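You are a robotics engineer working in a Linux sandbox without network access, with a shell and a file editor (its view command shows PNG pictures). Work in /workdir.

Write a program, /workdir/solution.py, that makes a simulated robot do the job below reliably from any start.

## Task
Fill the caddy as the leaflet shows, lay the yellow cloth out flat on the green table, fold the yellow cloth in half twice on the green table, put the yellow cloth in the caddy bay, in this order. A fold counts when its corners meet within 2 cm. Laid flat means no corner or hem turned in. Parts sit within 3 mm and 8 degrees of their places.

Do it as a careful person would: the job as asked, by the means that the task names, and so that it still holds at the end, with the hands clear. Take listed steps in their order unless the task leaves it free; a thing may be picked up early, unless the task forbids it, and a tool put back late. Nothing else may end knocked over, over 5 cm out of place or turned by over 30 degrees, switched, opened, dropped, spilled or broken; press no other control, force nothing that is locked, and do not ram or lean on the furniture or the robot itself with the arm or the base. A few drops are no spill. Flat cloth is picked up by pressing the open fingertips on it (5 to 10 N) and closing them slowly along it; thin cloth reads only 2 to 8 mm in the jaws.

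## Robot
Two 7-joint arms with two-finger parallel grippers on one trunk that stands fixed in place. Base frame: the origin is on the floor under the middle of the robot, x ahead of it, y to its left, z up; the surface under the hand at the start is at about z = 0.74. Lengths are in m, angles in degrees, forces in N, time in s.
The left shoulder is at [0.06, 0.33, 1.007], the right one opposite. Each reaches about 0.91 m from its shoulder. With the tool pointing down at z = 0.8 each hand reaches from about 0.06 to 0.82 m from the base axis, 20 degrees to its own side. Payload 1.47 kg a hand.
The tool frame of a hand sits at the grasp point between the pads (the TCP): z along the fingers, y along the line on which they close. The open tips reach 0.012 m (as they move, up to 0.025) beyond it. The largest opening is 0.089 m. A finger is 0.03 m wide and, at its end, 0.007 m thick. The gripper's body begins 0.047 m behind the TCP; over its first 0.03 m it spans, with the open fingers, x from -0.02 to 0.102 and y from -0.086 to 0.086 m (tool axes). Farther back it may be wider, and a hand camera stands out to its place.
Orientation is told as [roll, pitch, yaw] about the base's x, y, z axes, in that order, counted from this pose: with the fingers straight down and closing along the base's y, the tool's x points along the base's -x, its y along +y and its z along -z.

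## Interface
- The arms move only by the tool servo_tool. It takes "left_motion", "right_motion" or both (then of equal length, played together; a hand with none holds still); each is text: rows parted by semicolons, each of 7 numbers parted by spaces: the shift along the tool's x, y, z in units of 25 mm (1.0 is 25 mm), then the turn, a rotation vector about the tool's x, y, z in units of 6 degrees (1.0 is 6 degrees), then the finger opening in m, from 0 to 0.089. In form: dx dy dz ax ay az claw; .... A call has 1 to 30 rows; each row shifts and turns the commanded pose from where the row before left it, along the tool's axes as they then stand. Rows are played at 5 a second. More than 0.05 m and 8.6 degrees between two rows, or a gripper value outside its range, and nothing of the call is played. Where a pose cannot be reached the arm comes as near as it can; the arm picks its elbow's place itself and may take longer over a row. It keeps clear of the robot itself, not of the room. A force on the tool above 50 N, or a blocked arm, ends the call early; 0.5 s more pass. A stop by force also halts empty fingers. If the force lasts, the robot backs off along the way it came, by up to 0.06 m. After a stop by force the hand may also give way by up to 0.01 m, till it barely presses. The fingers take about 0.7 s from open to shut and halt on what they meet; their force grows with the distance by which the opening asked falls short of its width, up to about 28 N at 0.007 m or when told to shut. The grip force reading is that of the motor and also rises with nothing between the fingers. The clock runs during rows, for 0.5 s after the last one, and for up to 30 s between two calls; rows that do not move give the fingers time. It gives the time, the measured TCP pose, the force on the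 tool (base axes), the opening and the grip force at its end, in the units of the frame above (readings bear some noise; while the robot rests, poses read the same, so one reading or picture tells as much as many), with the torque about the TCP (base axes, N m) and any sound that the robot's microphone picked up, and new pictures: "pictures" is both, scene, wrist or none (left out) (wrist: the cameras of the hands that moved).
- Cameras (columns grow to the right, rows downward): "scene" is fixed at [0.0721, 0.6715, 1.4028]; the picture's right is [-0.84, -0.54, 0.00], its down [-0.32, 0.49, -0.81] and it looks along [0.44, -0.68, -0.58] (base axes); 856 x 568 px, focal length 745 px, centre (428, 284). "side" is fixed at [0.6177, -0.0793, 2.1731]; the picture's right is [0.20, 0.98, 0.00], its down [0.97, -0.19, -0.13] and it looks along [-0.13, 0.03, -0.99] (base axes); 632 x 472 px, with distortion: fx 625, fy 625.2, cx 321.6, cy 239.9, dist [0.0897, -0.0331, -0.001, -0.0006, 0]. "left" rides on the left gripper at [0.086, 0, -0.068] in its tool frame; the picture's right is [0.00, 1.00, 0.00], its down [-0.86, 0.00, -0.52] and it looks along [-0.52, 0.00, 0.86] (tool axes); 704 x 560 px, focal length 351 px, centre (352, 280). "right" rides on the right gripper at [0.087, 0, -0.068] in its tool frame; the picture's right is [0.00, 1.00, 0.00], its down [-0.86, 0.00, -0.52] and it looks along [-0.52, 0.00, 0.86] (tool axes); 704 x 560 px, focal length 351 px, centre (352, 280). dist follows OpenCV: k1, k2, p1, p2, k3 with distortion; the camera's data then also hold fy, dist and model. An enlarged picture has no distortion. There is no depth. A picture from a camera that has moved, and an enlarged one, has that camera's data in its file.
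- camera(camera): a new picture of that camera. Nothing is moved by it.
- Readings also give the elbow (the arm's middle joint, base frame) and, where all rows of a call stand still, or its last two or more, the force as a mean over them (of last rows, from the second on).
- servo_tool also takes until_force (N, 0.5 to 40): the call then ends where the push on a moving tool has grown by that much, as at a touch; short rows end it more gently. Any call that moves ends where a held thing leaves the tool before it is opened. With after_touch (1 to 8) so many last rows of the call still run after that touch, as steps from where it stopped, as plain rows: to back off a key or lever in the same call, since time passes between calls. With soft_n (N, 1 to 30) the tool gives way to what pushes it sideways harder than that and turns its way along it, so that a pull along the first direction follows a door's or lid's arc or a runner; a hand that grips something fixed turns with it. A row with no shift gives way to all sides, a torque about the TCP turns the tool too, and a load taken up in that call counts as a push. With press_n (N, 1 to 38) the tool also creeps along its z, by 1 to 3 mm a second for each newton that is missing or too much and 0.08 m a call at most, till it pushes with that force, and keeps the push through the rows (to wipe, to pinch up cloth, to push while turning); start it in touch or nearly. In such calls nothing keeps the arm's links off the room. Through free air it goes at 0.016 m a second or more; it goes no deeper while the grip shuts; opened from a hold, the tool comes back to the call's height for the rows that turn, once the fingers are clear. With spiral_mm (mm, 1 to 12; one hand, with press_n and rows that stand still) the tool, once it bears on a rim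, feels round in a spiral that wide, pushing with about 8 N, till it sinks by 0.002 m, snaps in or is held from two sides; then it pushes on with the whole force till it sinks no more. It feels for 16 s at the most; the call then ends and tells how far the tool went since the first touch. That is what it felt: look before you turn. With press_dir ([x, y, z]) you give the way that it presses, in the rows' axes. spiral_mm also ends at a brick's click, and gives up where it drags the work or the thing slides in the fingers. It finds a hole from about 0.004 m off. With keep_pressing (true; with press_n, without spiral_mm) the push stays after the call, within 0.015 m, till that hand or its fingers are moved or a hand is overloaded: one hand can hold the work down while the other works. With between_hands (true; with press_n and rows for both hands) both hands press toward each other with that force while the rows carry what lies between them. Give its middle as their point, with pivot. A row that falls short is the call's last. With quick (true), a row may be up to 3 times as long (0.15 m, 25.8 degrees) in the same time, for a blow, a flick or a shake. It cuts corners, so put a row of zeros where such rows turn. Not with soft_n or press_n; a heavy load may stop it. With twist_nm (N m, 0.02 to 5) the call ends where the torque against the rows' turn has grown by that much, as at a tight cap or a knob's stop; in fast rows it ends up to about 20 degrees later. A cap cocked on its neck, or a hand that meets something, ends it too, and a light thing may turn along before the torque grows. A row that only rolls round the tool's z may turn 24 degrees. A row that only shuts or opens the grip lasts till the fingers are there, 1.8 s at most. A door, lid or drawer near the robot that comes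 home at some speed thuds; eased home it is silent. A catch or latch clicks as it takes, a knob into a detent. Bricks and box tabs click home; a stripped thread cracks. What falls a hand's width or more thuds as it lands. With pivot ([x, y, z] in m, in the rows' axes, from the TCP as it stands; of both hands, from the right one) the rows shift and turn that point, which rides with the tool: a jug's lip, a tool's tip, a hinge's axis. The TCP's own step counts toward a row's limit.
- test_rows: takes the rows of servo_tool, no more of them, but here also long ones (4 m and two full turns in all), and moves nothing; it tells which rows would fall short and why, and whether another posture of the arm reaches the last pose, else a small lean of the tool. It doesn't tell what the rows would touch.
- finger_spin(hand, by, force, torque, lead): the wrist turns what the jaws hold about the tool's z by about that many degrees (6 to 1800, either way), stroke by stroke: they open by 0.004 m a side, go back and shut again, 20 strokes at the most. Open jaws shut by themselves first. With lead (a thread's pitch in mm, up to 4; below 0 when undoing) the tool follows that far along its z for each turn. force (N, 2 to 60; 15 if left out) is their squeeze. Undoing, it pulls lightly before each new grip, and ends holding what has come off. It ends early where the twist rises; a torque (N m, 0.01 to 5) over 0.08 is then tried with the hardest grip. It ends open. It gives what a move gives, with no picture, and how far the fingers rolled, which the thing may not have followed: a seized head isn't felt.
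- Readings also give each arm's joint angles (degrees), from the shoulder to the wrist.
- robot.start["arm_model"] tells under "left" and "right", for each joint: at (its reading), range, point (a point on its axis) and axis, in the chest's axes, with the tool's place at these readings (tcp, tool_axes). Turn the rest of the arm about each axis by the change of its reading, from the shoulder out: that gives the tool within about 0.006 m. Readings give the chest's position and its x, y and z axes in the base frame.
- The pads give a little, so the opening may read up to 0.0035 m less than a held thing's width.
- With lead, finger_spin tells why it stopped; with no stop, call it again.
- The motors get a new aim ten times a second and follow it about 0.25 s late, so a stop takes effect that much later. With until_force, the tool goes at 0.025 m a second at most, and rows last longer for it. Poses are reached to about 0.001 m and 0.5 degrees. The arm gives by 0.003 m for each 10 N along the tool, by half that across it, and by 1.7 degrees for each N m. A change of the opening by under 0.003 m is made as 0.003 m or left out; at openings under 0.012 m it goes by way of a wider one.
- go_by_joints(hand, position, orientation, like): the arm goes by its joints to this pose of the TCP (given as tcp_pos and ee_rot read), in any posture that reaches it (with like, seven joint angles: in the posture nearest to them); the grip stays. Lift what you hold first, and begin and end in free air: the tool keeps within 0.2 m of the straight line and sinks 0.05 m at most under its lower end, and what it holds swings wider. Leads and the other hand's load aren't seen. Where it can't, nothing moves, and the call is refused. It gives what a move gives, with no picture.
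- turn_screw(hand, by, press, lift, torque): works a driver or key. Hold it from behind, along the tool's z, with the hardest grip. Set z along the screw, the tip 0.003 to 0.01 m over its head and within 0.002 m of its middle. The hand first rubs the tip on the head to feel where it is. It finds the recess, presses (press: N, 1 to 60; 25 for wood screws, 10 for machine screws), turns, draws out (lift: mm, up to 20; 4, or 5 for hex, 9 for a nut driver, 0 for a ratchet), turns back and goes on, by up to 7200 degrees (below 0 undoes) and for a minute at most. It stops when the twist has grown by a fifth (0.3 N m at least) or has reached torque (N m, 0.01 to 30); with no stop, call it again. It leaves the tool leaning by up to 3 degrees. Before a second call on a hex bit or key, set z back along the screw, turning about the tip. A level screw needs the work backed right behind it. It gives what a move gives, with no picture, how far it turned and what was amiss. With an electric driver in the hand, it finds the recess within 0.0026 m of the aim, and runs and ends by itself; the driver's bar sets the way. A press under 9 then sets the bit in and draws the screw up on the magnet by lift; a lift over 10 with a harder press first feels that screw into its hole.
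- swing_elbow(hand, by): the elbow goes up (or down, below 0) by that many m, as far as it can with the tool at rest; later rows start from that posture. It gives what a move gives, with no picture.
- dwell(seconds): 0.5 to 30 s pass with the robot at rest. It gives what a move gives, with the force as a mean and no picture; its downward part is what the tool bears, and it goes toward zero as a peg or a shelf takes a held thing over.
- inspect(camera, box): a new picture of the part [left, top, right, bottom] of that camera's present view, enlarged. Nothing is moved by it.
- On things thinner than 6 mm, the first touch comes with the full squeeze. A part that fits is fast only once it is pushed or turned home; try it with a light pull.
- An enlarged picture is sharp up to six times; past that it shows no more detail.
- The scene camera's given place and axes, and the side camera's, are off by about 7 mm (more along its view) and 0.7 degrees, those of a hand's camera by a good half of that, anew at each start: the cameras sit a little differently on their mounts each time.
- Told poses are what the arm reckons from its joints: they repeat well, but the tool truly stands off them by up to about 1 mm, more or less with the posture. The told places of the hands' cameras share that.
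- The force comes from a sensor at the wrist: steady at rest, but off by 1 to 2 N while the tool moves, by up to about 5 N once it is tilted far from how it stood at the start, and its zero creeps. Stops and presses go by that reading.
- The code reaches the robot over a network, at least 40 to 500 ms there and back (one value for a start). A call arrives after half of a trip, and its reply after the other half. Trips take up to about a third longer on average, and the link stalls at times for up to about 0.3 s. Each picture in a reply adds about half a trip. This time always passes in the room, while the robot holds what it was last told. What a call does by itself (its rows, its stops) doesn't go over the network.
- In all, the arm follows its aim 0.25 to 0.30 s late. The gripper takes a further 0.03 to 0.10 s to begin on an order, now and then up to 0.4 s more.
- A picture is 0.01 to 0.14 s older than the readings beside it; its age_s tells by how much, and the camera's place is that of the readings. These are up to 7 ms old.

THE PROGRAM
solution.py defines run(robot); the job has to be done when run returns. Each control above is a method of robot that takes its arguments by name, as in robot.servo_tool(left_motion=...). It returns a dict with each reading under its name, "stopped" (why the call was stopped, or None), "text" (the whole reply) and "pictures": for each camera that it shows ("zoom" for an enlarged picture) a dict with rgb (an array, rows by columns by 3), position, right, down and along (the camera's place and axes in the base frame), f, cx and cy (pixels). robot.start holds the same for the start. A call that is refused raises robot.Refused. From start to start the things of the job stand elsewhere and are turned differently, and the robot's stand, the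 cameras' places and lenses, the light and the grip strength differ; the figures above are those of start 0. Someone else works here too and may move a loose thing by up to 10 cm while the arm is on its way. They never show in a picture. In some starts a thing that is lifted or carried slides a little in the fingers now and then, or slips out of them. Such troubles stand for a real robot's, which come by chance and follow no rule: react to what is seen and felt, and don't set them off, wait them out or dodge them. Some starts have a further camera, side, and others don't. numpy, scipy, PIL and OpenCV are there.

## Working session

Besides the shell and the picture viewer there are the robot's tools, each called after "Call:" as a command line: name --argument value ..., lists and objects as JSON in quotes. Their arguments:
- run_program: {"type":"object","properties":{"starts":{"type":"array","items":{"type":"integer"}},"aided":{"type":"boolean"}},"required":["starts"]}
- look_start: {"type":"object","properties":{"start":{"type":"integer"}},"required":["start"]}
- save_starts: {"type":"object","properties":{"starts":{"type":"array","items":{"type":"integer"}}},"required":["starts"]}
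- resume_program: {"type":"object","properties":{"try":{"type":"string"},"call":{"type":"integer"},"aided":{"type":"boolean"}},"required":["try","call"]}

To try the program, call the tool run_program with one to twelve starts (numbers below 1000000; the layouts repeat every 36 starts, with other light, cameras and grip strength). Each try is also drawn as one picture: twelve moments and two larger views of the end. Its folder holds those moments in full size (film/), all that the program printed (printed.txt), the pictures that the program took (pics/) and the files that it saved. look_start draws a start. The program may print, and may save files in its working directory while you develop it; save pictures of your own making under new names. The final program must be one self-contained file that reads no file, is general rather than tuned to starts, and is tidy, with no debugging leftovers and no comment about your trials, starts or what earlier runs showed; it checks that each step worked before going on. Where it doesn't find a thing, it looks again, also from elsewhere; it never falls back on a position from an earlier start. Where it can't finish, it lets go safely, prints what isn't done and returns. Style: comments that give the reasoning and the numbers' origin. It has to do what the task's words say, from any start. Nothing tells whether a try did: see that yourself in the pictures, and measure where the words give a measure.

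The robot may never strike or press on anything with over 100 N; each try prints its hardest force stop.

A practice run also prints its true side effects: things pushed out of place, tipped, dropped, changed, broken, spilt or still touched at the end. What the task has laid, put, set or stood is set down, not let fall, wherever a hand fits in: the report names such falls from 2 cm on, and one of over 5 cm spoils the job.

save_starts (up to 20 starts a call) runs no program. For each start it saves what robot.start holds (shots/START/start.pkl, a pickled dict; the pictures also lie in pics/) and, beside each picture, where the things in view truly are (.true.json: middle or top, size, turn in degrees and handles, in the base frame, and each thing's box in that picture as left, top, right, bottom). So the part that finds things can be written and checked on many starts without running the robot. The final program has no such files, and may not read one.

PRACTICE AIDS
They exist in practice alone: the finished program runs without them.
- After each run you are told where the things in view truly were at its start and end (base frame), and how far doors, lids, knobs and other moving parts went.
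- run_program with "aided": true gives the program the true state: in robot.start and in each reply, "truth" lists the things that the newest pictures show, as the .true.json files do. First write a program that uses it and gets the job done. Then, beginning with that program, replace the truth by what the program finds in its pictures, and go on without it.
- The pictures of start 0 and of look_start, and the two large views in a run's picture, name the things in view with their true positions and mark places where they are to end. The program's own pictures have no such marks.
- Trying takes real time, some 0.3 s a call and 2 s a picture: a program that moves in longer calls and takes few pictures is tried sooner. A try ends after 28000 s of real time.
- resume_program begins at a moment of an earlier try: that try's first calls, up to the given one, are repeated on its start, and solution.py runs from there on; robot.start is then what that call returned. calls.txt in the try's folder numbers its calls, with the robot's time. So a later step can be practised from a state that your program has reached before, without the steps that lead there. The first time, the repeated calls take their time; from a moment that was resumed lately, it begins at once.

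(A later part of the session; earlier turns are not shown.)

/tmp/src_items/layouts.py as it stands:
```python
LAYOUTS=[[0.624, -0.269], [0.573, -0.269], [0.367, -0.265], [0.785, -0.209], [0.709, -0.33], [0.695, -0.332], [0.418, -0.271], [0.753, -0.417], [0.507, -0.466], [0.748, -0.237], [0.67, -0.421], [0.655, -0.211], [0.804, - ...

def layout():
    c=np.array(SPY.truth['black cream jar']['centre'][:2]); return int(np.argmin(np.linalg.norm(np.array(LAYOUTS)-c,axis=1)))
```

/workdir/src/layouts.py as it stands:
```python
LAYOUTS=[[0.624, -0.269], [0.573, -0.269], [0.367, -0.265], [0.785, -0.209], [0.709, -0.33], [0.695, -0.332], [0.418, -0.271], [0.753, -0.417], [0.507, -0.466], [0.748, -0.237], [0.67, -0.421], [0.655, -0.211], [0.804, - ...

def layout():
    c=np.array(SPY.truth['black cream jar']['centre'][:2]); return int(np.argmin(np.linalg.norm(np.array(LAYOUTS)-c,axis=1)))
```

```bash
cd /workdir; cat src/20_see.py src/50_bench.py src/dbg.py
```

```text
# ---------------------------------------------------------------- colours

# Measured on the things' tops in white-balanced pictures. A highlight makes a colour paler but
# keeps its hue, which stayed within 3 degrees (5 on the lace pack) in every light.
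# For each: the hue, the hues allowed to each side, and the least and the most saturation.
COLOURS = {
    "red jar": (2, 8, 0.2, 1), "brown jar": (20, 6, 0.12, 0.7), "suede pack": (30, 6, 0.45, 1),
    "dauber": (37, 7, 0.2, 0.6), "table": (115, 45, 0.06, 0.25), "cleaner bottle": (166, 14, 0.27, 1),
    "spray can": (222, 14, 0.25, 1), "lace pack": (265, 22, 0.15, 1),
}
TABLE_TINT = np.array([1.0, 1.06, 0.85]) / 2.91     # the green table's share of red, green and blue
WHITE = np.float32([1.08, 1.0, 0.92])               # paper and highlights, once the table has that tint


def balanced(rgb, blur=0.8):
    """The picture with its colour cast taken out and the table's brightness set to 340
    (summed over red, green and blue); the green table serves as the grey card."""
    image = cv2.GaussianBlur(rgb.astype(np.float32), (0, 0), blur)
    flat = image[::4, ::4].reshape(-1, 3)
    flat = flat[flat[:, 1] > 45]
    share = flat / flat.sum(1, keepdims=True)
    tint, level = TABLE_TINT, 340.0
    for radius in (0.06, 0.04, 0.02):
        near = (np.linalg.norm(share - tint, axis=1) < radius) & (share[:, 1] > share[:, [0, 2]].mean(1) + 0.02)
        if near.sum() > 100:
            tint, level = np.median(share[near], 0), np.median(flat[near].sum(1))
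    return image * (TABLE_TINT / tint * 340.0 / level).astype(np.float32)


def yellowness(image):
    """About 0.27 on the cloth, 0.07 on the table, 0.12 on the floor and 0.14 on the caddy."""
    return (image[..., 1] - image[..., 2]) / (image.sum(2) + 20)


def colour_masks(image):
    """For each known colour, the pixels that have it."""
    red, green, blue = np.moveaxis(image / WHITE, -1, 0)
    x, y = 2 * red - green - blue, 3 ** 0.5 * (green - blue)
    hue, light = np.degrees(np.arctan2(y, x)), (red + green + blue) / 340
    saturation = np.hypot(x, y) / 2 / (np.maximum(red, np.maximum(green, blue)) + 5)
    masks = {name: (np.abs(wrap(hue - h)) < span) & (saturation > least) & (saturation < most)
             for name, (h, span, least, most) in COLOURS.items()}
    # The black lid mirrors the lamp (then it is grey) or the table (then it is a dark green).
    grey = (~masks["table"] | (saturation < 0.08) | (light < 0.45)) & (saturation < 0.2)
    masks.update({"black jar": grey & (light < 0.85), "paper": grey & (light > 0.6)})
    return masks


def sample(mask, pixels):
    """The mask at these pixels; NaN outside the picture."""
    column, row = np.moveaxis(np.rint(pixels).astype(int), -1, 0)
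    inside = (row >= 0) & (row < mask.shape[0]) & (column >= 0) & (column < mask.shape[1])
    return np.where(inside, mask[row * inside, column * inside], np.nan)


# ---------------------------------------------------------------- what stands where, and ways round it

CAMERA = np.array([0.086, 0.0, -0.068])     # a hand camera's place in the tool frame


def tip_reach(opening):
    """The fingers swing on links: the tips lie 0.012 m beyond the TCP when wide open."""
    return TIP - 0.013 * (max(opening - 0.012, 0) / 0.077) ** 2


def hand_points(opening):
    """Points on the hand's outside, in the tool frame, measured in enlarged pictures of it."""
    fingers = [(x, side * (opening / 2 + out), tip_reach(opening) - back) for side in (-1, 1) for x in (-0.015, 0, 0.015)
               for out, back in ((0, 0), (0.007, 0), (0.014, 0.008), (0.014, 0.025), (0.017, 0.044), (0.033, 0.054), (0.047, 0.068))]
    body = [(x, y, z) for x, z in ((-0.02, -0.045), (0.03, -0.045), (-0.033, -0.1), (0.036, -0.1))
            for y in np.linspace(-0.052, 0.052, 7)]
    fittings = [(x, y, z) for y in (-0.02, 0, 0.02) for x, z in
                ((-0.058, -0.08), (-0.04, -0.08), (0.055, -0.085), (0.072, -0.06), (0.09, -0.047), (0.11, -0.06), (0.11, -0.09))]
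    return np.vstack([fingers, body, fittings] + [lifted(rim((0.06,), 8)[0], z) for z in (-0.17, -0.26)])


class Bench:
    """What has been seen on the table, and the moves that keep clear of it."""

    def __init__(self, rig):
        self.rig = rig
        self.caddy = self.leaflet = self.front = self.right_end = None
        self.spots = {}         # parts that stand on the table
        self.trust = {}         # how well each was seen there
        self.mirages = []       # places at which a close look did not show the part after all
        self.stowed = set()     # parts that sit in the caddy

    def seat(self, name):
        return Spot(self.caddy.hole(name), self.caddy.angle, self.caddy.top - PARTS[name].depth)

    def gaps(self, points, without=None):
        """How far each point is from the things that stand on the table and from the wall
        (a little less than that near their edges)."""
        def solid(spot, half, top):
            d = np.abs(turned(points[:, :2] - spot.xy, -spot.angle))
            return np.maximum(np.hypot(*d.T) - half[0] if len(half) == 1 else (d - half).max(1), points[:, 2] - top)

        spots = {**self.spots, **{name: self.seat(name) for name in self.stowed}}
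        gaps = [solid(s, PARTS[n].half, s.z + PARTS[n].height) for n, s in spots.items() if n != without]
        # The caddy's top is known to a millimetre, so the fingertips may come nearer to it.
        gaps.append(solid(self.caddy, CADDY_HALF, self.caddy.top - 0.008))
        if self.leaflet:
            back, side = turned(points[:, :2] - self.leaflet.xy, -self.leaflet.angle).T
            up = points[:, 2] - TABLE
            gaps.append(np.max([up * SHEET_UP[0] - back * SHEET_UP[2], np.abs(side) - SHEET_HALF, -back,
                                up - SHEET_LENGTH * SHEET_UP[2], back - SHEET_DEPTH], 0) - 0.005)
        if self.right_end:
            gaps.append(points[:, 1] - (self.right_end - 0.085))    # the wall stands 0.09 m past the table's end
        return np.min(gaps, 0)

    def clearance(self, points, without=None):
        """The least gap of a hand's points, the arms' own feet (0.075 m in radius) included."""
        feet = min(np.hypot(*(points[:, :2] - shoulder[:2]).T).min() for shoulder in SHOULDER.values()) - 0.075
        return min(self.gaps(points, without).min(), feet)

    def arm_clearance(self, hand, joints):
        """The housings stand up to 0.11 m round the elbow, 0.09 m round the forearm and 0.06 m round the wrist."""
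        elbow, wrist = self.rig.arms[hand].forward(joints)[2][3:5]
        return (self.gaps(np.array([elbow, (elbow + wrist) / 2, wrist])) - (0.11, 0.09, 0.06)).min()

    def posture(self, hand, pose):
        """Joint angles for this pose at which the arm's links are free, or None."""
        joints = self.rig.arms[hand].solve(pose)
        return joints if joints is not None and self.arm_clearance(hand, joints) > 0.005 else None

    def way(self, hand, goal, points, without=None):
        """Poses with their joint angles: up, across at the lowest level that clears everything
        (if need be by way of the free space near the shoulder), to above the goal."""
        arm, start = self.rig.arms[hand], self.rig.commanded(hand)
        # A way that starts nearer to something than the margin need only not get nearer still.
        best = (min(0.004, self.clearance(start.world(points[points[:, 2] < -0.04]), without) - 0.001), None)

        def raised(pose, level):
            """The pose with its lowest point up at the level, or as near to it as the arm reaches."""
            for lift in np.arange(max(0, level - pose.world(points)[:, 2].min()), -0.01, -0.01):
                higher = pose.at(pose.p[2] + max(lift, 0))
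                joints = self.posture(hand, higher)
                if joints is not None:
                    return higher, joints
            return pose, self.rig.joints(hand) if pose is start else None

        def room(a, b):
            along = a + np.linspace(0, 1, 3 + int(np.abs(b - a).max() / 4))[1:, None] * (b - a)
            swept = np.vstack([tcp + points @ tool.T for tcp, tool, _, _ in map(arm.forward, along)])
            return min(self.clearance(swept, without), swept[:, 2].min() - TABLE, self.arm_clearance(hand, (a + b) / 2) + 0.01)

        # A part whose place is not sure might stand anywhere.
        lowest = max([0.05] + [PARTS[n].height + 0.02 for n in set(PARTS) - self.stowed if self.trust.get(n, 0) < SURE])
        middle = start.mix(goal, 0.5)
        hub = SHOULDER[hand][:2] + 0.42 * towards(azimuth(hand, middle.p))
        for stops in ([], [Pose(hub, TABLE, middle.yaw)], [Pose(hub, TABLE, p.yaw, p.lean) for p in (start, goal)]):
            for level in np.arange(TABLE + lowest, TABLE + 0.3, 0.02):
                corners = [raised(pose, level) for pose in (start, *stops, goal)]
                if all(joints is not None for _, joints in corners):
                    gap = min(room(a[1], b[1]) for a, b in zip(corners, corners[1:]))
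                    if gap >= 0.015:
                        return corners
                    best = max(best, (gap, corners), key=lambda b: b[0])
        return best[1]

    def travel(self, hand, goal, opening=None, load=None, without=None):
        """Takes the hand, with the points of its load, to the goal."""
        rig = self.rig
        # The fingers narrow on the way up, and widen only on the way down.
        narrower = opening is not None and opening < rig.width(hand) - 0.003
        points = hand_points(opening if narrower else rig.width(hand))
        corners = self.way(hand, goal, points if load is None else np.vstack([points, load]), without)
        if corners is None:
            raise Trouble("there is no free way")
        if narrower or corners[0][0].p[2] > rig.commanded(hand).p[2] + 0.002:
            rig.check(rig.go({hand: corners[0][0]}, grip=opening if narrower else None))
        for pose, joints in corners[1:]:
            rig.check(rig.swing(hand, pose, joints))
        if corners[-1][0].p[2] > goal.p[2] + 0.001 or (opening is not None and opening != rig.asked[hand]):
            rig.check(rig.go({hand: goal}, grip=opening, settle=1))
        if not rig.is_at(hand, goal, 0.006):
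            raise Trouble("the hand fell short")

    def viewpoint(self, hand, target, distance, yaw, pixel):
        """The least leaning pose, near this yaw, that shows the target at about this pixel
        (the fingers hide the rows past 330), or None."""
        cos, sin = towards(31.2)        # the camera looks in by this angle; its focal length is 351 px
        aside, down = (pixel[0] - 352) / 351, (pixel[1] - 280) / 351
        spot = CAMERA + distance * unit([-sin - down * cos, aside, cos - down * sin])
        for turn in (0, 25, -25, 50, -50, 90, -90):
            for angle in range(0, 51, 5):
                pose = Pose((0, 0), 0, yaw + turn, angle * towards(azimuth(hand, target)))
                pose = pose.shifted(target - pose.world(spot))
                if (stretch_of(hand, pose) < ARM - 0.02 and self.clearance(pose.world(hand_points(WIDE))) > 0.02
                        and self.posture(hand, pose) is not None):
                    return pose
        return None

    def look_at(self, hand, target, distance, yaw, pixel=(352, 170), opening=WIDE):
        pose = self.viewpoint(hand, np.asarray(target, float), distance, yaw, pixel)
        if pose is None:
            raise Trouble("there is no place to look from")
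        self.travel(hand, pose, opening)
        return self.rig.look(hand)

# ---- debugging layer
import os, json
LOG=open('log.txt','w')
def log(*a):
    LOG.write(' '.join(('%.4f'%x if isinstance(x,float) else np.array2string(x,precision=4,suppress_small=True,max_line_width=200) if isinstance(x,np.ndarray) else str(x)) for x in a)+'\n'); LOG.flush()
class Spy:
    def __init__(s,robot): s.r=robot; s.start=robot.start; s.Refused=robot.Refused; s.n=0; s.truth={}; s.clock=0; s.take(robot.start)
    def take(s,r):
        for t in r.get('truth',[]): s.truth[t['name']]=t
        s.clock=r.get('clock',s.clock)
    def __getattr__(s,name):
        f=getattr(s.r,name)
        def g(**k):
            r=f(**k); s.n+=1; s.take(r)
            hs=[h for h in('left','right') if h+'_motion' in k or k.get('hand')==h]
            o=' '.join('%s=%s'%(a,b) for a,b in k.items() if not a.endswith('_motion'))
            if name!='test_rows':
                log('  #%d %.1f %s %s'%(s.n,s.clock,name[:6],o),*['%s n%d p%s r%s F%s w%.4f g%.0f j7=%.0f e%s'%(h[0],k.get(h+'_motion','').count(';')+1,r[h+'_tcp_pos'],r[h+'_ee_rot'],r[h+'_contact_force'],r[h+'_grip_width'],r[h+'_grasp_force'],r[h+'_joint angles'][6],np.round(r[h+'_elbow'],2)) for h in hs if h+'_tcp_pos' in r],*(['STOP',r['stopped']] if r.get('stopped') else []),
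                    *[l for l in r['text'].split('\n') if ('short' in l or 'sound' in l or 'heard' in l) and name=='servo_tool'])
            return r
        return g
SPY=None
def cloth_truth():
    c=SPY.truth.get('yellow cloth') if SPY else None
    return (np.array(c['own_corners']),c['lies_open']) if c else (None,None)
NS=[0]
def save(name,img):
    NS[0]+=1; cv2.imwrite('d%02d_%s.jpg'%(NS[0],name),np.ascontiguousarray(img[...,::-1]))
TN={'black jar':'black cream jar','brown jar':'brown cream jar','red jar':'red cream jar','dauber':'round dauber','cleaner bottle':'small cleaner bottle','spray can':'proofing spray can','suede pack':'suede rubber pack','lace pack':'lace pack'}
def err(name,p):
    t=SPY.truth.get(TN[name])
    if not t: return '%.4f,%.4f'%tuple(p.xy)
    return '(%.1f,%.1f%s)'%(*(1000*(p.xy-t['centre'][:2])),',%.1f'%wrap(p.angle+90-t['yaw'],180) if PARTS[name].box else '')
def inhand(name,grasp,bench):
    t=SPY.truth.get(TN[name])
    if not t: return ''
    ps=bench.rig.pose('right'); s=Spot(t['centre'],0,t['centre'][2]-PARTS[name].height/2)
    return 'off%s tilt%s yaw%s'%(np.round(1000*(ps.p-grasp.pose(s,ps.yaw).p),1),t.get('tilt'),t['yaw'])
```

```bash
cd /workdir; cat src/60_fill.py; cat exp3.py; cat tools/build.sh
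```

```text
# ---------------------------------------------------------------- getting to know the table

def empty_holes(bench):
    return [name for name in HOLES if name not in bench.stowed]


def block_middle(bench):
    return lifted(bench.caddy.world(((NEAR_ROW + FAR_ROW) / 2 - 0.01, 0)), CADDY_TOP)


def search_caddy(bench):
    """Finds the caddy roughly: in what the cameras show now, else from above with the right hand."""
    rig = bench.rig
    for y in (None, -0.15, -0.4, 0.05):
        if y is not None:
            rig.go({"right": [rig.pose("right").at(1.08), Pose((0.36, y), 1.1, azimuth("right", (0.36, y)) - 60)]})
        views = [View(rig.robot.camera(camera="scene")["pictures"]["scene"]), rig.look("left"), rig.look("right")]
        # True matches score 0.6 to 0.97 and false ones up to 0.65.
        score, caddy = max((find_caddy(view) for view in views), key=lambda match: match[0])
        if score > 0.72:
            bench.caddy = caddy
            return views
    raise Trouble("the caddy was not found")


def spot_caddy(bench, view):
    """The caddy as one picture shows it, near its known place or elsewhere, and the fit's support."""
    fits = [fit_caddy([view], guess, empty_holes(bench), (0.009, 0.006, 0.003, 0.0015)) for guess in (bench.caddy, find_caddy(view)[1])]
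    return max(fits, key=lambda fit: fit[2])[::2]


def calibrate(bench, hand):
    """The hand cameras sit some millimetres off, and the holes leave one millimetre of play.
    Views of the caddy from two places far apart and from other sides and heights tell the
    camera's error and the caddy's place apart."""
    rig = bench.rig
    side = np.sign(rig.pose(hand).yaw - mid_yaw(hand, rig.pose(hand).p)) or 1
    for _ in range(3):
        middle, views = mid_yaw(hand, block_middle(bench)), []
        for turn, distance, column in ((130, 0.32, 200), (130, 0.32, 500), (40, 0.2, 352), (-50, 0.26, 352)):
            try:
                views.append(bench.look_at(hand, block_middle(bench), distance, middle + side * turn, (column, 180)))
            except Trouble:
                continue
        if len(views) >= 3:
            apparent = [spot_caddy(bench, view)[0] for view in views]
            caddy, mount, support = fit_caddy(views, apparent[-1], HOLES, (0.003, 0.004, 0.0015), mount=rig.mount[hand], apparent=apparent)
            log('CAL',hand,caddy.xy,caddy.angle,caddy.top,mount,support)
            # A good view brings about 135 agreeing points.
            if support > 100 * len(views):
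                bench.caddy, rig.mount[hand] = caddy, mount
                return views
        side = -side
    raise Trouble("the caddy's edges were not seen well")


def note_parts(bench, view, wanted=None):
    """Takes the places of the parts that this picture shows better than they are known, or
    surely; gives how well it shows each."""
    def allowed(xy):
        leaflet = turned(xy - bench.leaflet.xy, -bench.leaflet.angle) if bench.leaflet else (-1, 0)
        return (np.any(np.abs(bench.caddy.local(xy)) > CADDY_HALF) and bench.front < xy[0] < bench.front + 0.68
                and bench.right_end < xy[1] < bench.caddy.xy[1] + 0.3 and (leaflet[0] < 0 or abs(leaflet[1]) > SHEET_HALF)
                and not any(n == name and np.linalg.norm(xy - place) < 0.02 for n, place in bench.mirages))

    shares = {}
    for name in set(PARTS) - bench.stowed:
        known = bench.spots.get(name)
        found = sightings(view, name, allowed) + ([refit(view, name, known)] if known else [])
        shares[name], spot = max(found, key=lambda f: f[0], default=(0, None))
        log('   see',name,'%.2f'%shares[name],spot and err(name,spot)) if name==wanted else 0
        if shares[name] > LIKELY:
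            # What is printed on the leaflet or lies on the floor shifts from one view to the next.
            trust = shares[name] + 0.2 * bool(known and np.linalg.norm(spot.xy - known.xy) < 0.006)
            if trust > min(bench.trust.get(name, 0), SURE):
                if known and np.linalg.norm(spot.xy-known.xy)>0.008: log('   MOVED',name,spot.xy-known.xy,err(name,spot),trust)
                bench.spots[name], bench.trust[name] = spot, trust
    return shares


def survey_parts(bench, names):
    """Looks over the table right of the caddy, from one place after another, till these parts are seen."""
    middle = (bench.right_end + bench.caddy.xy[1] - CADDY_HALF[1]) / 2
    for ahead, aside, distance in ((0.3, 0, 0.38), (0.14, 0, 0.34), (0.42, -0.05, 0.3), (0.3, 0.12, 0.3), (0.15, -0.1, 0.3),
                                   (0.25, 0.3, 0.36), (0.15, 0.5, 0.36)):
        if all(bench.trust.get(name, 0) > (SURE if aside < 0.2 else LIKELY) for name in names):
            break
        target = (bench.front + ahead, middle + aside, TABLE)
        yaw = np.clip(bench.rig.pose("right").yaw, *(mid_yaw("right", target) + np.array([-150, 150])))
        try:
            note_parts(bench, bench.look_at("right", target, distance, yaw))
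        except Trouble:
            continue


def park(bench, hand):
    """Takes a hand out of the other's way, to its own side of the caddy."""
    side = 1 if hand == "left" else -1
    xy = (0.42, side * max(0.3, side * bench.caddy.xy[1] + (0.42 if hand == "left" else 0.12)))
    bench.travel(hand, Pose(xy, 1.06, mid_yaw(hand, xy) - side * 90))


def get_bearings(bench):
    """Finds the caddy, the leaflet and the table's edges, and sets both hand cameras right."""
    rig = bench.rig
    views = search_caddy(bench)[1:]
    bench.leaflet = find_leaflet(views, bench.caddy)
    park(bench, "left")
    views = calibrate(bench, "right")
    bench.leaflet = find_leaflet(views, bench.caddy) or bench.leaflet
    for ahead in (-0.1, 0.0, -0.16):
        view = bench.look_at("right", lifted(bench.caddy.world((ahead, -0.3)), TABLE), 0.36, rig.pose("right").yaw)
        edges = table_edges(view, bench.caddy)
        if edges:
            bench.front, bench.right_end = edges
            log('EDGES',np.array(edges)-bench.caddy.xy,bench.leaflet and (bench.leaflet.xy,bench.leaflet.angle))
            note_parts(bench, view)
            return
    raise Trouble("the table's edges were not seen")


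def track_caddy(bench, view):
    """Follows small shifts of the caddy, as when a part rubs on a rim; False if this picture
    does not show it near its place."""
    caddy, _, support = fit_caddy([view], bench.caddy, empty_holes(bench), (0.005, 0.002), doubt=0.002)
    log('   CADDY',1000*(caddy.xy-SPY.truth['wooden caddy']['centre'][:2]),'held',1000*(bench.caddy.xy-SPY.truth['wooden caddy']['centre'][:2]),'%.1f %.1f'%(caddy.angle,SPY.truth['wooden caddy']['yaw']+90),support)
    if support > 5:
        bench.caddy = caddy
    return support > 5


def find_caddy_again(bench, hand):
    """Looks at the caddy from high above, for it may have been moved."""
    for turn in (0, 70, -70):
        target = lifted(bench.caddy.xy, CADDY_TOP)
        view = bench.look_at(hand, target, 0.36, np.clip(bench.rig.pose(hand).yaw + turn, *(mid_yaw(hand, target) + np.array([-150, 150]))))
        caddy, support = spot_caddy(bench, view)
        log('AGAIN',support,caddy.xy-SPY.truth['wooden caddy']['centre'][:2])
        if support > 8:
            bench.caddy = caddy
            return
    raise Trouble("the caddy was not found again")


# ---------------------------------------------------------------- filling the caddy

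class Grasp:
    """How a part is held: across which of its widths, the bite, the slant of the tool about the
    line of the jaws (it lengthens the reach and keeps the pads upright), and the yaws at which
    it is taken and put in."""

    def __init__(self, part, across, bite, slant):
        self.part, self.across, self.bite, self.slant = part, across, bite, slant
        self.width = part.widths[across]
        self.opening = self.width + 0.012
        self.take_yaw = self.put_yaw = None

    def pose(self, spot, yaw):
        pose = Pose((0, 0), 0, yaw, -self.slant * towards(yaw))
        # The part's axis passes 12 mm behind the tips; the pad's lowest corner makes the bite.
        cos, sin = towards(abs(self.slant))
        height = spot.z + self.part.height - self.bite + 0.012 * cos + 0.015 * sin
        return pose.shifted(lifted(spot.xy, height) - pose.world((0, 0, tip_reach(self.width) - 0.012)))

    def holds(self, rig):
        return rig.asked["right"] == 0 and abs(rig.width("right") - self.width) < 0.005

    def load(self):
        """Points on the part's lower half, in the tool frame."""
        spot = Spot((0, 0), 90 * (1 - self.across))
        pose = self.pose(spot, 0)
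        return (spot.world(np.vstack([lifted(rim(self.part.half, 12)[0], z) for z in (0, self.part.height / 2)])) - pose.p) @ pose.axes


def plan_grasp(bench, name, shunned):
    """The grasp with the most room, both on the table and in the caddy, or None."""
    part, best = PARTS[name], (-np.inf, None)

    def best_yaw(grasp, spot, near, avoid, enough, lift):
        scored, points = [], hand_points(grasp.opening)
        for yaw in yaw_choices("right", spot.xy, spot.angle + 90 * (1 - grasp.across), 180 if part.box else 10):
            pose = grasp.pose(spot, yaw)
            if stretch_of("right", pose.shifted((0, 0, lift))) < ARM - 0.01:
                gap = min(bench.clearance(pose.world(points), name), enough)
                limit = max(0, abs(yaw - mid_yaw("right", spot.xy)) - 150)
                failed = sum(abs(yaw - y) < 25 for y in avoid)
                # In metres of room: 100 degrees of turning cost 1 mm, as do 5 near the joint's end.
                scored.append((gap - 1e-5 * abs(yaw - near) - 2e-4 * limit - 0.01 * (gap < 0.002) - 0.004 * failed, yaw, pose))
        for score, yaw, pose in sorted(scored, key=lambda s: -s[0]):
            low, high = (bench.posture("right", p) for p in (pose, pose.shifted((0, 0, lift))))
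            # The wrist must not pass through its straight position on the way down.
            if low is not None and high is not None and low[5] * high[5] > 60:
                return score, yaw
        return -np.inf, None

    for slant, across, (rank, bite) in product((0, 10, -10, 20, -20, 30, -30, 40, -40), range(len(part.widths)), enumerate(part.bites)):
        cost = 1e-4 * abs(slant) + 0.001 * across + 0.002 * rank
        if 0.015 - cost > best[0]:
            grasp = Grasp(part, across, bite, slant)
            taking, grasp.take_yaw = best_yaw(grasp, bench.spots[name], bench.rig.pose("right").yaw, shunned, 0.01, 0.09)
            if grasp.take_yaw is not None:
                putting, grasp.put_yaw = best_yaw(grasp, bench.seat(name), grasp.take_yaw, shunned, 0.005, 0.06)
                if taking + putting - cost > best[0]:
                    best = (taking + putting - cost, grasp)
    return best[1]


def locate_part(bench, name, shunned):
    """Finds a part and looks at it from straight above, where an error in height does not turn
    into one in place."""
    for _ in range(5):
        if name not in bench.spots:
            survey_parts(bench, [name])
        if name not in bench.spots:
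            bench.mirages.clear()
            raise Trouble("it was not found")
        thought, grasp = bench.spots[name], plan_grasp(bench, name, shunned)
        yaw = grasp.take_yaw if grasp else mid_yaw("right", thought.xy)
        view = bench.look_at("right", lifted(thought.xy, TABLE + PARTS[name].height), 0.17, yaw, (352, 110), grasp.opening if grasp else WIDE)
        bench.trust[name] = 0
        share = note_parts(bench, view, name)[name]
        if share > LIKELY and np.linalg.norm(bench.spots[name].xy - thought.xy) > 0.015:
            continue
        if share > SURE:
            return
        bench.trust[name] = 0
        bench.mirages.append((name, bench.spots.pop(name).xy))
    raise Trouble("it was not seen well")


def grip_part(bench, name, grasp):
    rig, spot = bench.rig, bench.spots[name]
    pose = grasp.pose(spot, grasp.take_yaw)
    bench.travel("right", pose.shifted((0, 0, grasp.bite + 0.02)), grasp.opening)
    # A last look from just above it, since things may be moved while the arm is on its way.
    share, seen = refit(rig.look("right"), name, spot)
    log('   hover',name,'%.2f'%share,err(name,seen))
    if share < LIKELY or np.linalg.norm(seen.xy - spot.xy) > 0.004:
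        raise Trouble("it is not where it was")
    if rig.go({"right": pose}, speed=0.025, until_force=4) or not rig.is_at("right", pose):
        raise Trouble("the fingers did not get down beside it")
    rig.fingers(["right"], [0.0])
    if not grasp.holds(rig):
        raise Trouble("the grip has the wrong width")
    # The first centimetres are taken gently, as they show whether the grip bears it.
    rig.check(rig.go({"right": pose.shifted((0, 0, 0.03))}, speed=0.05))


def insert_part(bench, name, grasp):
    """Carries the held part to its hole and lowers it in."""
    rig, depth = bench.rig, grasp.part.depth
    angle = bench.caddy.angle
    bench.travel("right", grasp.pose(bench.seat(name), grasp.put_yaw).shifted((0, 0, depth + 0.025)), load=grasp.load(), without=name)
    view=rig.look("right"); log('   INHAND',name,inhand(name,grasp,bench),rig.width('right'))
    if not track_caddy(bench, view):
        return False
    if not grasp.holds(rig):
        raise Trouble("it slipped out of the fingers")
    seated = grasp.pose(bench.seat(name), grasp.put_yaw + bench.caddy.angle - angle)
    rig.go({"right": [seated.shifted((0, 0, depth + 0.015)), seated.shifted((0, 0, -0.002))]}, speed=0.025, until_force=4)
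    # On the rim a rounded foot sinks in by up to 3 mm; in the hole, a part that has slid down in
    # the fingers stops the hand up to 7 mm early.
    on_rim = lambda: rig.pose("right").p[2] - seated.p[2] > depth - 0.008
    log('   PUT',name,'short',rig.pose("right").p[2] - seated.p[2])
    if on_rim():
        down = rig.pose("right").axes.T @ (0, 0, -1)
        rig.play({"right": [[0] * 7] * 3}, press_n=6, spiral_mm=4, press_dir=[float(v) for v in down])
        rig.look('right'); log('   SPIRAL',name,rig.pose('right').p-seated.p,inhand(name,grasp,bench))
    if on_rim():
        rig.go({"right": rig.pose("right").shifted((0, 0, 0.025))}, speed=0.05)
        raise Trouble("it did not go into its hole")
    return True


def let_go(bench, grasp):
    rig = bench.rig
    rig.fingers(["right"], [grasp.width + 0.008] * 2)
    rig.go({"right": rig.commanded("right").shifted((0, 0, grasp.bite + 0.03))}, speed=0.12)


def set_back(bench, name, grasp):
    """Stands a held part where it was taken from or, failing that, on what is below it."""
    rig = bench.rig
    try:
        bench.travel("right", grasp.pose(bench.spots[name], grasp.take_yaw).shifted((0, 0, 0.025)), load=grasp.load(), without=name)
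    except Trouble:
        pass
    rig.go({"right": rig.pose("right").at(grasp.pose(bench.spots[name], 0).p[2] - 0.002)}, speed=0.025, until_force=3)


def stow_part(bench, name):
    """Brings one part into its hole, in up to five attempts; gives what went wrong last, or None."""
    rig, shunned = bench.rig, []
    for _ in range(5):
        grasp = None
        try:
            locate_part(bench, name, shunned)
            grasp = plan_grasp(bench, name, shunned)
            if grasp is None:
                raise Trouble("it is out of reach")
            log('PLAN',name,grasp.across,grasp.bite,grasp.slant,grasp.take_yaw,grasp.put_yaw)
            grip_part(bench, name, grasp)
            if not insert_part(bench, name, grasp):
                set_back(bench, name, grasp)
                let_go(bench, grasp)
                find_caddy_again(bench, "right")
                continue
            let_go(bench, grasp)
            bench.stowed.add(name)
            del bench.spots[name]
            share,seen=refit(rig.look('right'),name,bench.seat(name)); log('DONE',name,'%.2f'%share,1000*(seen.xy-bench.seat(name).xy),err(name,bench.seat(name)),SPY.truth[TN[name]]['foot_top_z'],SPY.truth[TN[name]]['tilt'])
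            return None
        except Trouble as trouble:
            problem = trouble
            log('TROUBLE',name,str(trouble),SPY.truth.get(TN[name])); print(name,trouble)
            if grasp:
                shunned.append(grasp.take_yaw)
                if grasp.holds(rig):
                    set_back(bench, name, grasp)
                let_go(bench, grasp)
    return problem


def fill_caddy(bench):
    survey_parts(bench, PARTS)
    log('SURVEY',{n:round(float(t),2) for n,t in bench.trust.items()})
    for step in STEPS:
        for name in step:
            stow_part(bench, name)

def run(robot):
    global SPY,VAR
    SPY=robot=Spy(robot); rig=Rig(robot); VAR=layout(); bench=Bench(rig)
    try:
        get_bearings(bench); caddy=bench.caddy
        park(bench,'right'); calibrate(bench,'left'); bench.caddy=caddy; park(bench,'left')
        fill_caddy(bench)
        find_caddy_again(bench,'right')
    except Trouble as t: print('TROUBLE',t)
#!/bin/bash
cd /workdir; cat src/[1-8]*.py src/dbg.py src/layouts.py $1 > solution.py; python3 -c "import ast;ast.parse(open('solution.py').read())"
```

```bash
cd /workdir; cat exp1.py; cat src/layouts.py | cut -c1-600; cat tools/seg.py tools/fake.py tools/mont.py; sed -n 1,70p src/30_caddy.py
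```

```text
class Outline:
    def __init__(s,view,corner,size):
        s.corner=np.array(corner); im=balanced(view.rgb)
        s.yel=view.from_above(yellowness(im),corner,size,TABLE+0.002); s.rgb=view.from_above(view.rgb,corner,size,TABLE+0.002)
        n,lab,st,_=cv2.connectedComponentsWithStats(cv2.morphologyEx((s.yel>0.17).astype(np.uint8),cv2.MORPH_CLOSE,np.ones((3,3))))
        k=max(range(1,n),key=lambda i:(s.yel[lab==i]>0.23).sum())
        c=max(cv2.findContours((lab==k).astype(np.uint8),cv2.RETR_EXTERNAL,cv2.CHAIN_APPROX_NONE)[0],key=len)
        s.area=cv2.contourArea(c)*1e-6
        p=c[:,0,::-1]*0.001+s.corner
        from scipy.ndimage import gaussian_filter1d
        p=gaussian_filter1d(p,1.0,axis=0,mode='wrap')
        d=np.r_[0,np.cumsum(np.linalg.norm(np.diff(np.vstack([p,p[:1]]),axis=0),axis=1))]
        t=np.arange(0,d[-1],0.001); p=np.column_stack([np.interp(t,d[:-1],p[:,i]) for i in(0,1)])
        if np.sum(p[:,0]*np.roll(p[:,1],-1)-p[:,1]*np.roll(p[:,0],-1))<0: p=p[::-1]
        s.p=p; s.centre=p.mean(0); s.N=len(p)
        a=np.roll(p,15,0)-p; b=np.roll(p,-15,0)-p
        s.ang=np.degrees(np.arctan2(b[:,0]*a[:,1]-b[:,1]*a[:,0],(a*b).sum(1)))%360
        s.vs=[i for i in range(s.N) if s.ang[i]<145 and s.ang[i]<=s.ang[np.arange(i-12,i+13)%s.N].min()]
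    def dirs(s,i,n=30):
        return unit(s.p[(i+n)%s.N]-s.p[(i+5)%s.N]),unit(s.p[(i-n)%s.N]-s.p[(i-5)%s.N])
    def show(s,name,marks=()):
        im=np.clip(s.rgb*1.3,0,255).astype(np.uint8); px=lambda q:tuple(int(v) for v in((np.array(q[:2])-s.corner)*1000)[::-1])
        for i in s.vs: cv2.circle(im,px(s.p[i]),2,(0,0,255),-1)
        tc,op=cloth_truth()
        if tc is not None:
            for q in tc: cv2.circle(im,px(q),6,(255,0,0),1)
            cv2.putText(im,'%.2f A%.4f'%(op,s.area),(5,500),0,0.9,(255,255,255),2)
        for m in marks:
            c,u=m[:2]; v=np.array([-u[1],u[0]])
            for sg in(-1,1): cv2.line(im,px(c+sg*u*OPEN/2-v*0.015),px(c+sg*u*OPEN/2+v*0.015),(255,0,255),2)
        save(name,im); log(name,'area',s.area,'truth',op,tc.tolist() if tc is not None else None)

OPEN=0.036; L=0.29
def pick_yaw(hand,xy,u,near):
    return min(yaw_choices(hand,xy,heading(u)-90),key=lambda y:abs(y-near))
def pinch(rig,poses):
    hands=list(poses)
    rig.go({h:[p.at(max(TABLE+0.11,min(rig.pose(h).p[2],TABLE+0.16))),p.at(TABLE+0.06)] for h,p in poses.items()},grip=OPEN)
    rig.go({h:p.at(TABLE+TIP+0.002) for h,p in poses.items()},speed=0.06)
    v=VAR%4
    for h in hands:
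        if v==0: rig.fingers([h],[OPEN,OPEN,0.028,0.02,0.012,0.0,0.0],press_n=7)
        if v==1:
            rig.fingers([h],[OPEN,OPEN,0.028,0.02,0.012,0.005],press_n=7); rig.go({h:poses[h].at(TABLE+TIP+0.008)},speed=0.05); rig.fingers([h],[0.0,0.0])
        if v==2: rig.fingers([h],[OPEN,OPEN,OPEN,0.0,0.0],press_n=7)
        if v==3: rig.fingers([h],[OPEN,OPEN,0.028,0.02,0.012,0.0,0.0],press_n=4)
    st=rig.go({h:p.at(TABLE+0.06) for h,p in poses.items()},speed=0.08)
    log('PINCH',v,[(h,rig.width(h),rig.now[h+'_grasp_force']) for h in hands],st,cloth_truth()[0].tolist())
    print('P',[(h[0],rig.width(h),rig.now[h+'_grasp_force']) for h in hands],end=' ')
    if st or min(rig.width(h) for h in hands)<0.0007: raise Trouble('lost')
def release(rig,hands):
    rig.fingers(hands,[0.02,0.04])
    rig.go({h:rig.pose(h).shifted([0,0,0.07]) for h in hands},speed=0.12)
def survey(rig,C):
    cam=np.array([C[0]-0.02,C[1]+0.36]); yaw=rig.pose('left').yaw; yaw=np.clip(yaw,45,270)
    ax=Pose(cam,0,yaw).axes; lean=ax[:2,0]*27
    p=Pose(cam,0,yaw,lean); off=p.axes@np.array([0.086,0,-0.068])
    # camera shifted so that the cloth lies clear of the fingers
    xy=cam-ax[:2,0]*0.06-off[:2]
    rig.go({'left':[rig.pose('left').at(max(rig.pose('left').p[2],0.9)),Pose(xy,TABLE+0.36,yaw,lean)]},grip=WIDE,settle=1)
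    return Outline(rig.look('left'),C+[-0.26,0.08],(0.52,0.64))
def lay(rig,C,d,yl,yr,limit):
    front=C[0]-0.2; xs=max(front-0.03,0.25); xe=front+L+0.015; y0=C[1]+0.185; top=TABLE+TIP+0.33
    def both(x,z,d): return {'right':reaching('right',(x,y0),z,yr),'left':reaching('left',(x,y0+d),z,yl)}
    def path(pts,d): 
        w=[both(x,z,d) for x,z in pts]; return {h:[q[h] for q in w] for h in('left','right')}
    pl,pr=rig.pose('left'),rig.pose('right')
    d0=np.linalg.norm(pl.p-pr.p); d=min(d,max(d0,0.2))
    up={'left':pl.at(0.92),'right':pr.at(0.92)}; m=both(xs+0.08,top,d)
    st=rig.go({h:[up[h],m[h]] for h in up})
    if st: raise Trouble(st)
    st=rig.go({'left':reaching('left',(xs+0.08,y0+limit),top,yl)},speed=0.025,until_force=3)
    d=rig.pose('left').p[1]-y0-(0.008 if st else 0); log('STRETCH',d0,d,st); print('S %.3f %.3f'%(d0,d),end=' ')
    rig.go(path([(xs+0.08,top)],d)); save('hang',rig.note(rig.robot.camera(camera='scene'))['pictures']['scene']['rgb'])
    st=rig.go(path([(xs,top),(xs,top-0.06),(xs+0.05,top-0.12),(xe-0.08,TABLE+0.07),(xe-0.02,TABLE+0.035),(xe,TABLE+TIP+0.006)],d),speed=0.15)
    if st: raise Trouble(st)
def edge_grasp(o,i,e):
    """corner i, hem direction e: fingers close across that hem"""
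    a,b=o.dirs(i); n=np.array([-e[1],e[0]]); n*=np.sign(n@(a+b))
    return o.p[i]+e*0.018+n*(OPEN/2-0.003),n
def run(robot):
    global SPY,VAR
    SPY=robot=Spy(robot); rig=Rig(robot); VAR=layout(); C=np.array(SPY.truth['wooden caddy']['centre'][:2])
    try:
        rig.go({'right':reaching('right',C+[-0.15,-0.02],1.0,-60)})
        o=survey(rig,C)
        i=np.argmax(np.linalg.norm(o.p-o.centre,axis=1)); u=unit(o.centre-o.p[i]); g=o.p[i]+u*(OPEN/2-0.003); o.show('crumple',[(g,u)])
        pinch(rig,{'left':Pose(g,0,pick_yaw('left',g,u,110))})
        tip=C+[-0.09,0.17]; e=unit([0.12,1]); yaw=min(yaw_choices('left',tip+0.45*e,heading(e)-90),key=lambda y:abs(y-rig.pose('left').yaw))
        rig.go({'left':[rig.pose('left').at(0.9),reaching('left',tip-0.04*e,1.2,yaw),reaching('left',tip-0.02*e,1.17,yaw),reaching('left',tip+0.12*e,1.09,yaw),reaching('left',tip+0.42*e,TABLE+TIP+0.01,yaw)]},speed=0.2)
        release(rig,['left'])
        o=survey(rig,C); A=tip+0.42*e
        i=np.argmax(np.linalg.norm(o.p-A,axis=1)); u=unit(sum(o.dirs(i))); gr=o.p[i]+u*(OPEN/2-0.003)
        ax=unit(A-o.p[i]); n=np.array([-ax[1],ax[0]])
        j=max((np.argmax(o.p@n),np.argmin(o.p@n)),key=lambda j:np.linalg.norm(o.p[j]-o.p[i]))
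        ul=unit(sum(o.dirs(j))); gl=o.p[j]+ul*(OPEN/2-0.003); o.show('kite',[(gr,u),(gl,ul)])
        pinch(rig,{'right':Pose(gr,0,pick_yaw('right',gr,u,-90))})
        rig.go({'right':rig.pose('right').at(TABLE+TIP+0.01)})
        rig.go({'right':Pose(rig.pose('right').p,TABLE+TIP+0.015,rig.pose('right').yaw,(0,30))})
        pinch(rig,{'left':Pose(gl,0,pick_yaw('left',gl,ul,200))})
        yr=-90
        for rnd in range(2):
            yl=min((90,270),key=lambda y:abs(y-rig.pose('left').yaw))
            lay(rig,C,0.4,yl,yr,0.39)
            release(rig,['left'])
            o=survey(rig,C); A=rig.pose('right').p[:2]
            r=np.linalg.norm(o.p-A,axis=1); phi=np.array([heading(q-A)%360 for q in o.p])
            cand=[k for k in o.vs if r[k]>0.2]; j=max(cand,key=lambda k:phi[k])
            gl,ul=edge_grasp(o,j,unit(A-o.p[j])); o.show('laid',[(gl,ul)]); print('open',cloth_truth()[1])
            if cloth_truth()[1]>0.85 or rnd==1: break
            pinch(rig,{'left':Pose(gl,0,pick_yaw('left',gl,ul,180))})
        release(rig,['right']); rig.go({'right':reaching('right',C+[-0.15,0.0],0.98,-90)})
        o=survey(rig,C)
        i=np.argmin(o.p@[1,1]); j=np.argmin(o.p@[1,-1]); e=unit(o.p[j]-o.p[i])
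        gr,ur=edge_grasp(o,i,e); gl,ul=edge_grasp(o,j,-e); o.show('free',[(gr,ur),(gl,ul)]); print('open',cloth_truth()[1])
        pinch(rig,{'left':Pose(gl,0,pick_yaw('left',gl,ul,rig.pose('left').yaw)),'right':Pose(gr,0,pick_yaw('right',gr,ur,-90))})
        lay(rig,C,0.4,min((90,270),key=lambda y:abs(y-rig.pose('left').yaw)),-90,0.30)
        release(rig,['left','right']); rig.go({'right':reaching('right',C+[-0.15,0.0],0.98,-90)})
        o=survey(rig,C); o.show('second'); print('open',cloth_truth()[1])
    except Trouble as t: print('TROUBLE',t)
LAYOUTS=[[0.624, -0.269], [0.573, -0.269], [0.367, -0.265], [0.785, -0.209], [0.709, -0.33], [0.695, -0.332], [0.418, -0.271], [0.753, -0.417], [0.507, -0.466], [0.748, -0.237], [0.67, -0.421], [0.655, -0.211], [0.804, -0.425], [0.675, -0.354], [0.661, -0.271], [0.695, -0.181], [0.62, -0.311], [0.503, -0.243], [0.702, -0.314], [0.434, -0.427], [0.56, -0.352], [0.358, -0.338], [0.585, -0.49], [0.834, -0.165], [0.789, -0.265], [0.727, -0.51], [0.693, -0.201], [0.569, -0.316], [0.617, -0.188], [0.779, -0.397], [0.619, -0.278], [0.489, -0.364], [0.839, -0.334], [0.526, -0.316], [0.675, -0.253], [0

def layout():
    c=np.array(SPY.truth['black cream jar']['centre'][:2]); return int(np.argmin(np.linalg.norm(np.array(LAYOUTS)-c,axis=1)))
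import sys,json,glob,time; sys.path.insert(0,'/workdir/tools')
for f in sorted(glob.glob('/workdir/src/[1-8]*.py')): exec(open(f).read())
from mont import mont
from tr import *
np.set_printoptions(precision=4,suppress=True,linewidth=170)
def load(png,**k):
    p=json.load(open(png[:-4]+'.json')); p['rgb']=cv2.imread(png)[...,::-1].copy(); return View(p,**k)
TN={'black jar':'black cream jar','brown jar':'brown cream jar','red jar':'red cream jar','dauber':'round dauber','cleaner bottle':'small cleaner bottle','spray can':'proofing spray can','suede pack':'suede rubber pack','lace pack':'lace pack'}
import re
def shots_of(run):
    """[(call number, camera, png, following log lines)]"""
    L=open(f'{run}/log.txt').read().split('\n'); P=[p for p in sorted(glob.glob(f'{run}/pics/*.png'),key=lambda p:int(p.split('/')[-1].split('_')[0])) if '/000_' not in p]
    out=[]
    for i,l in enumerate(L):
        m=re.match(r'\s+#(\d+) \S+ (camera|inspec) camera=(\w+)',l)
        if m:
            j=i+1
            while j<len(L) and not L[j].startswith('  #'): j+=1
            out.append((int(m.group(1)),m.group(3),P[len(out)] if len(out)<len(P) else None,L[i+1:j]))
    return out
# kinematic stand-in for planning checks
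exec(open('/workdir/tools/seg.py').read())
def err(*a): pass
def log(*a): pass
class R:
    class Refused(Exception): pass
    def __init__(s,st): s.start=st
class FakeRig(Rig):
    def __init__(s,st):
        s.W={h:WIDE for h in SHOULDER}; Rig.__init__(s,R(st)); s.P={h:Rig.pose(s,h) for h in SHOULDER}; s.n=0; s.W={h:WIDE for h in SHOULDER}
    def pose(s,h): return s.P[h]
    def width(s,h): return s.W[h]
    def commanded(s,h): return s.P[h]
    def swing(s,h,p,j): s.P[h]=p; s.now[h+'_joint angles']=j; s.n+=1
    def go(s,ways,grip=None,**k):
        for h,w in ways.items():
            s.P[h]=w[-1] if isinstance(w,list) else w
            if grip is not None: s.W[h]=s.asked[h]=grip
    def look(s,h): return None
def bench_of(s):
    T=truth(s); C=np.array(T['wooden caddy']['centre'][:2]); b=Bench(FakeRig(start(s))); b.caddy=Caddy(C,0); b.front=C[0]-0.208; b.right_end=C[1]-0.508
    b.leaflet=find_leaflet([load(f'/workdir/shots/{s}/pics/000_{c}.png') for c in('right','scene')],b.caddy)
    for n in PARTS: t=T[TN[n]]; b.spots[n]=Spot(t['centre'],t['yaw']-90)
    return b
import sys,cv2,numpy as np
def mont(ims,cols,w,out,labels=None):
    t=[]
    for i,im in enumerate(ims):
        if isinstance(im,str): lab=im; im=cv2.imread(im)
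        else: lab=str(i)
        if labels: lab=labels[i]
        h=int(im.shape[0]*w/im.shape[1]); im=cv2.resize(im,(w,h),interpolation=cv2.INTER_AREA if w<im.shape[1] else cv2.INTER_CUBIC)
        cv2.putText(im,lab[-32:],(3,14),0,0.45,(0,255,255),1); t.append(im)
    H=max(i.shape[0] for i in t)
    t=[np.pad(i,((0,H-i.shape[0]),(0,0),(0,0))) for i in t]
    while len(t)%cols: t.append(np.zeros_like(t[0]))
    cv2.imwrite(out,np.vstack([np.hstack(t[i:i+cols]) for i in range(0,len(t),cols)]))
if __name__=='__main__':
    mont(sys.argv[4:],int(sys.argv[2]),int(sys.argv[3]),sys.argv[1])


# ---------------------------------------------------------------- the caddy

# Measured in rectified pictures, in the caddy's own frame (origin in the middle of its
# outline, x towards the block with the holes): two rows of four holes on a 61.5 mm grid.
CADDY_HALF = np.array([0.1545, 0.123])
CADDY_TOP = TABLE + 0.036
BLOCK_FROM = 0.0315
BAY_MIDDLE, BAY_FLOOR = np.array([-0.058, 0.0]), TABLE + 0.006
NEAR_ROW, FAR_ROW = 0.06225, 0.12375
COLUMNS = 0.0615 * np.array([1.5, 0.5, -0.5, -1.5])
# The leaflet's view from above. A hole is (middle, half size); one half size is a radius.
HOLES = {
    "cleaner bottle": ((FAR_ROW, COLUMNS[0]), (0.018,)),
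    "spray can": ((FAR_ROW, COLUMNS[1]), (0.020,)),
    "suede pack": ((FAR_ROW, COLUMNS[2]), (0.014, 0.020)),
    "lace pack": ((FAR_ROW, COLUMNS[3]), (0.012, 0.023)),
    "black jar": ((NEAR_ROW, COLUMNS[0]), (0.0215,)),
    "brown jar": ((NEAR_ROW, COLUMNS[1]), (0.0215,)),
    "red jar": ((NEAR_ROW, COLUMNS[2]), (0.0215,)),
    "dauber": ((NEAR_ROW, COLUMNS[3]), (0.0155,)),
}


def turned(points, angle):
    c, s = towards(angle)
    return np.asarray(points, float) @ np.array([[c, s], [-s, c]])


def lifted(points, z):
    points = np.asarray(points, float)
    return np.concatenate([points, np.broadcast_to(z, points.shape[:-1])[..., None]], -1)


def rim(half, count=32):
    """Points round a circle or a rectangle, and their outward normals."""
    if len(half) == 1:
        normals = towards(np.arange(count) * 360 / count).T
        return normals * half[0], normals
    t = np.linspace(-0.75, 0.75, count // 4)
    sides = [np.array(n, float) for n in ((1, 0), (0, 1), (-1, 0), (0, -1))]
    points = np.vstack([(n + np.outer(t, n[::-1])) * half for n in sides])
    return points, np.repeat(sides, len(t), 0)


class Caddy:
    def __init__(self, xy, angle, top=CADDY_TOP):
        self.xy, self.angle, self.top = np.array(xy, float), float(angle), float(top)

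    def world(self, points):
        return self.xy + turned(points, self.angle)

    def local(self, points):
        return turned(np.asarray(points)[..., :2] - self.xy, -self.angle)

    def hole(self, name):
        return self.world(HOLES[name][0])


def find_caddy(view):
    """The best match of the block's hole pattern in a picture: its score and the caddy."""
    step, corner, size = 0.002, np.array([0.15, -0.7]), (0.8, 1.3)
    image = view.image
    # Wood stands out by red over green; in the holes and on the table this is low.
    plan = view.from_above(np.clip(image[..., 0] - image[..., 1], 0, 60), corner, size, CADDY_TOP, step)
    # A fine check pattern keeps blank parts of the plan from matching everything.
    plan += 2 * (np.indices(plan.shape).sum(0) % 2)
    grid = np.stack(np.mgrid[-45:46, -75:76], -1) * step
    middle = np.array([(BLOCK_FROM + CADDY_HALF[0]) / 2, 0])
```

View /workdir/start0/pics/000_scene.png

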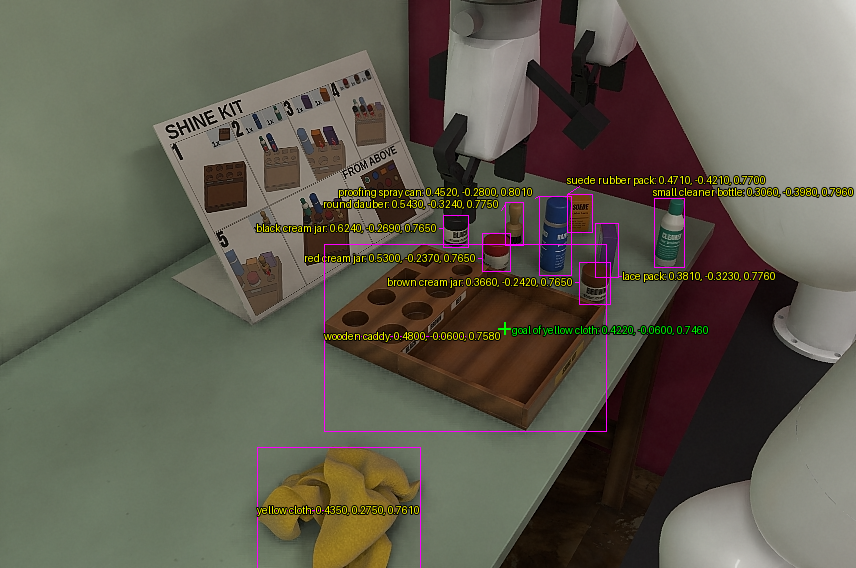

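```bash
cd /workdir; ls runs | tr '\n' ' '; ls runs/006_start0 runs/006_start17; python3 tools/mont.py v/a.png 6 300 runs/006_start0/d*.jpg runs/006_start17/d*.jpg
```

```text
003_start0 004_start0 005_start1 005_start10 005_start12 005_start2 005_start4 005_start6 005_start7 005_start8 006_start0 006_start10 006_start11 006_start12 006_start13 006_start17 006_start19 006_start6 007_start0 008_start0 009_start1 009_start31 010_start0 011_start1 011_start12 011_start31 011_start32 012_start14 012_start16 012_start2 012_start20 012_start22 012_start26 012_start29 012_start3 012_start32 012_start34 012_start5 012_start9 013_start15 013_start18 013_start2 013_start20 013_start23 013_start25 013_start28 013_start31 013_start32 013_start33 013_start4 013_start7 runs/006_start0:
calls.txt
d01_crumple.jpg
d02_kite.jpg
d03_hang.jpg
d04_laid.jpg
d05_hang.jpg
d06_laid.jpg
d07_free.jpg
d08_hang.jpg
film
film.png
log.txt
pics
printed.txt
solution.py

runs/006_start17:
calls.txt
d01_crumple.jpg
d02_kite.jpg
d03_hang.jpg
d04_laid.jpg
d05_hang.jpg
d06_laid.jpg
d07_free.jpg
film
film.png
log.txt
pics
printed.txt
solution.py
```

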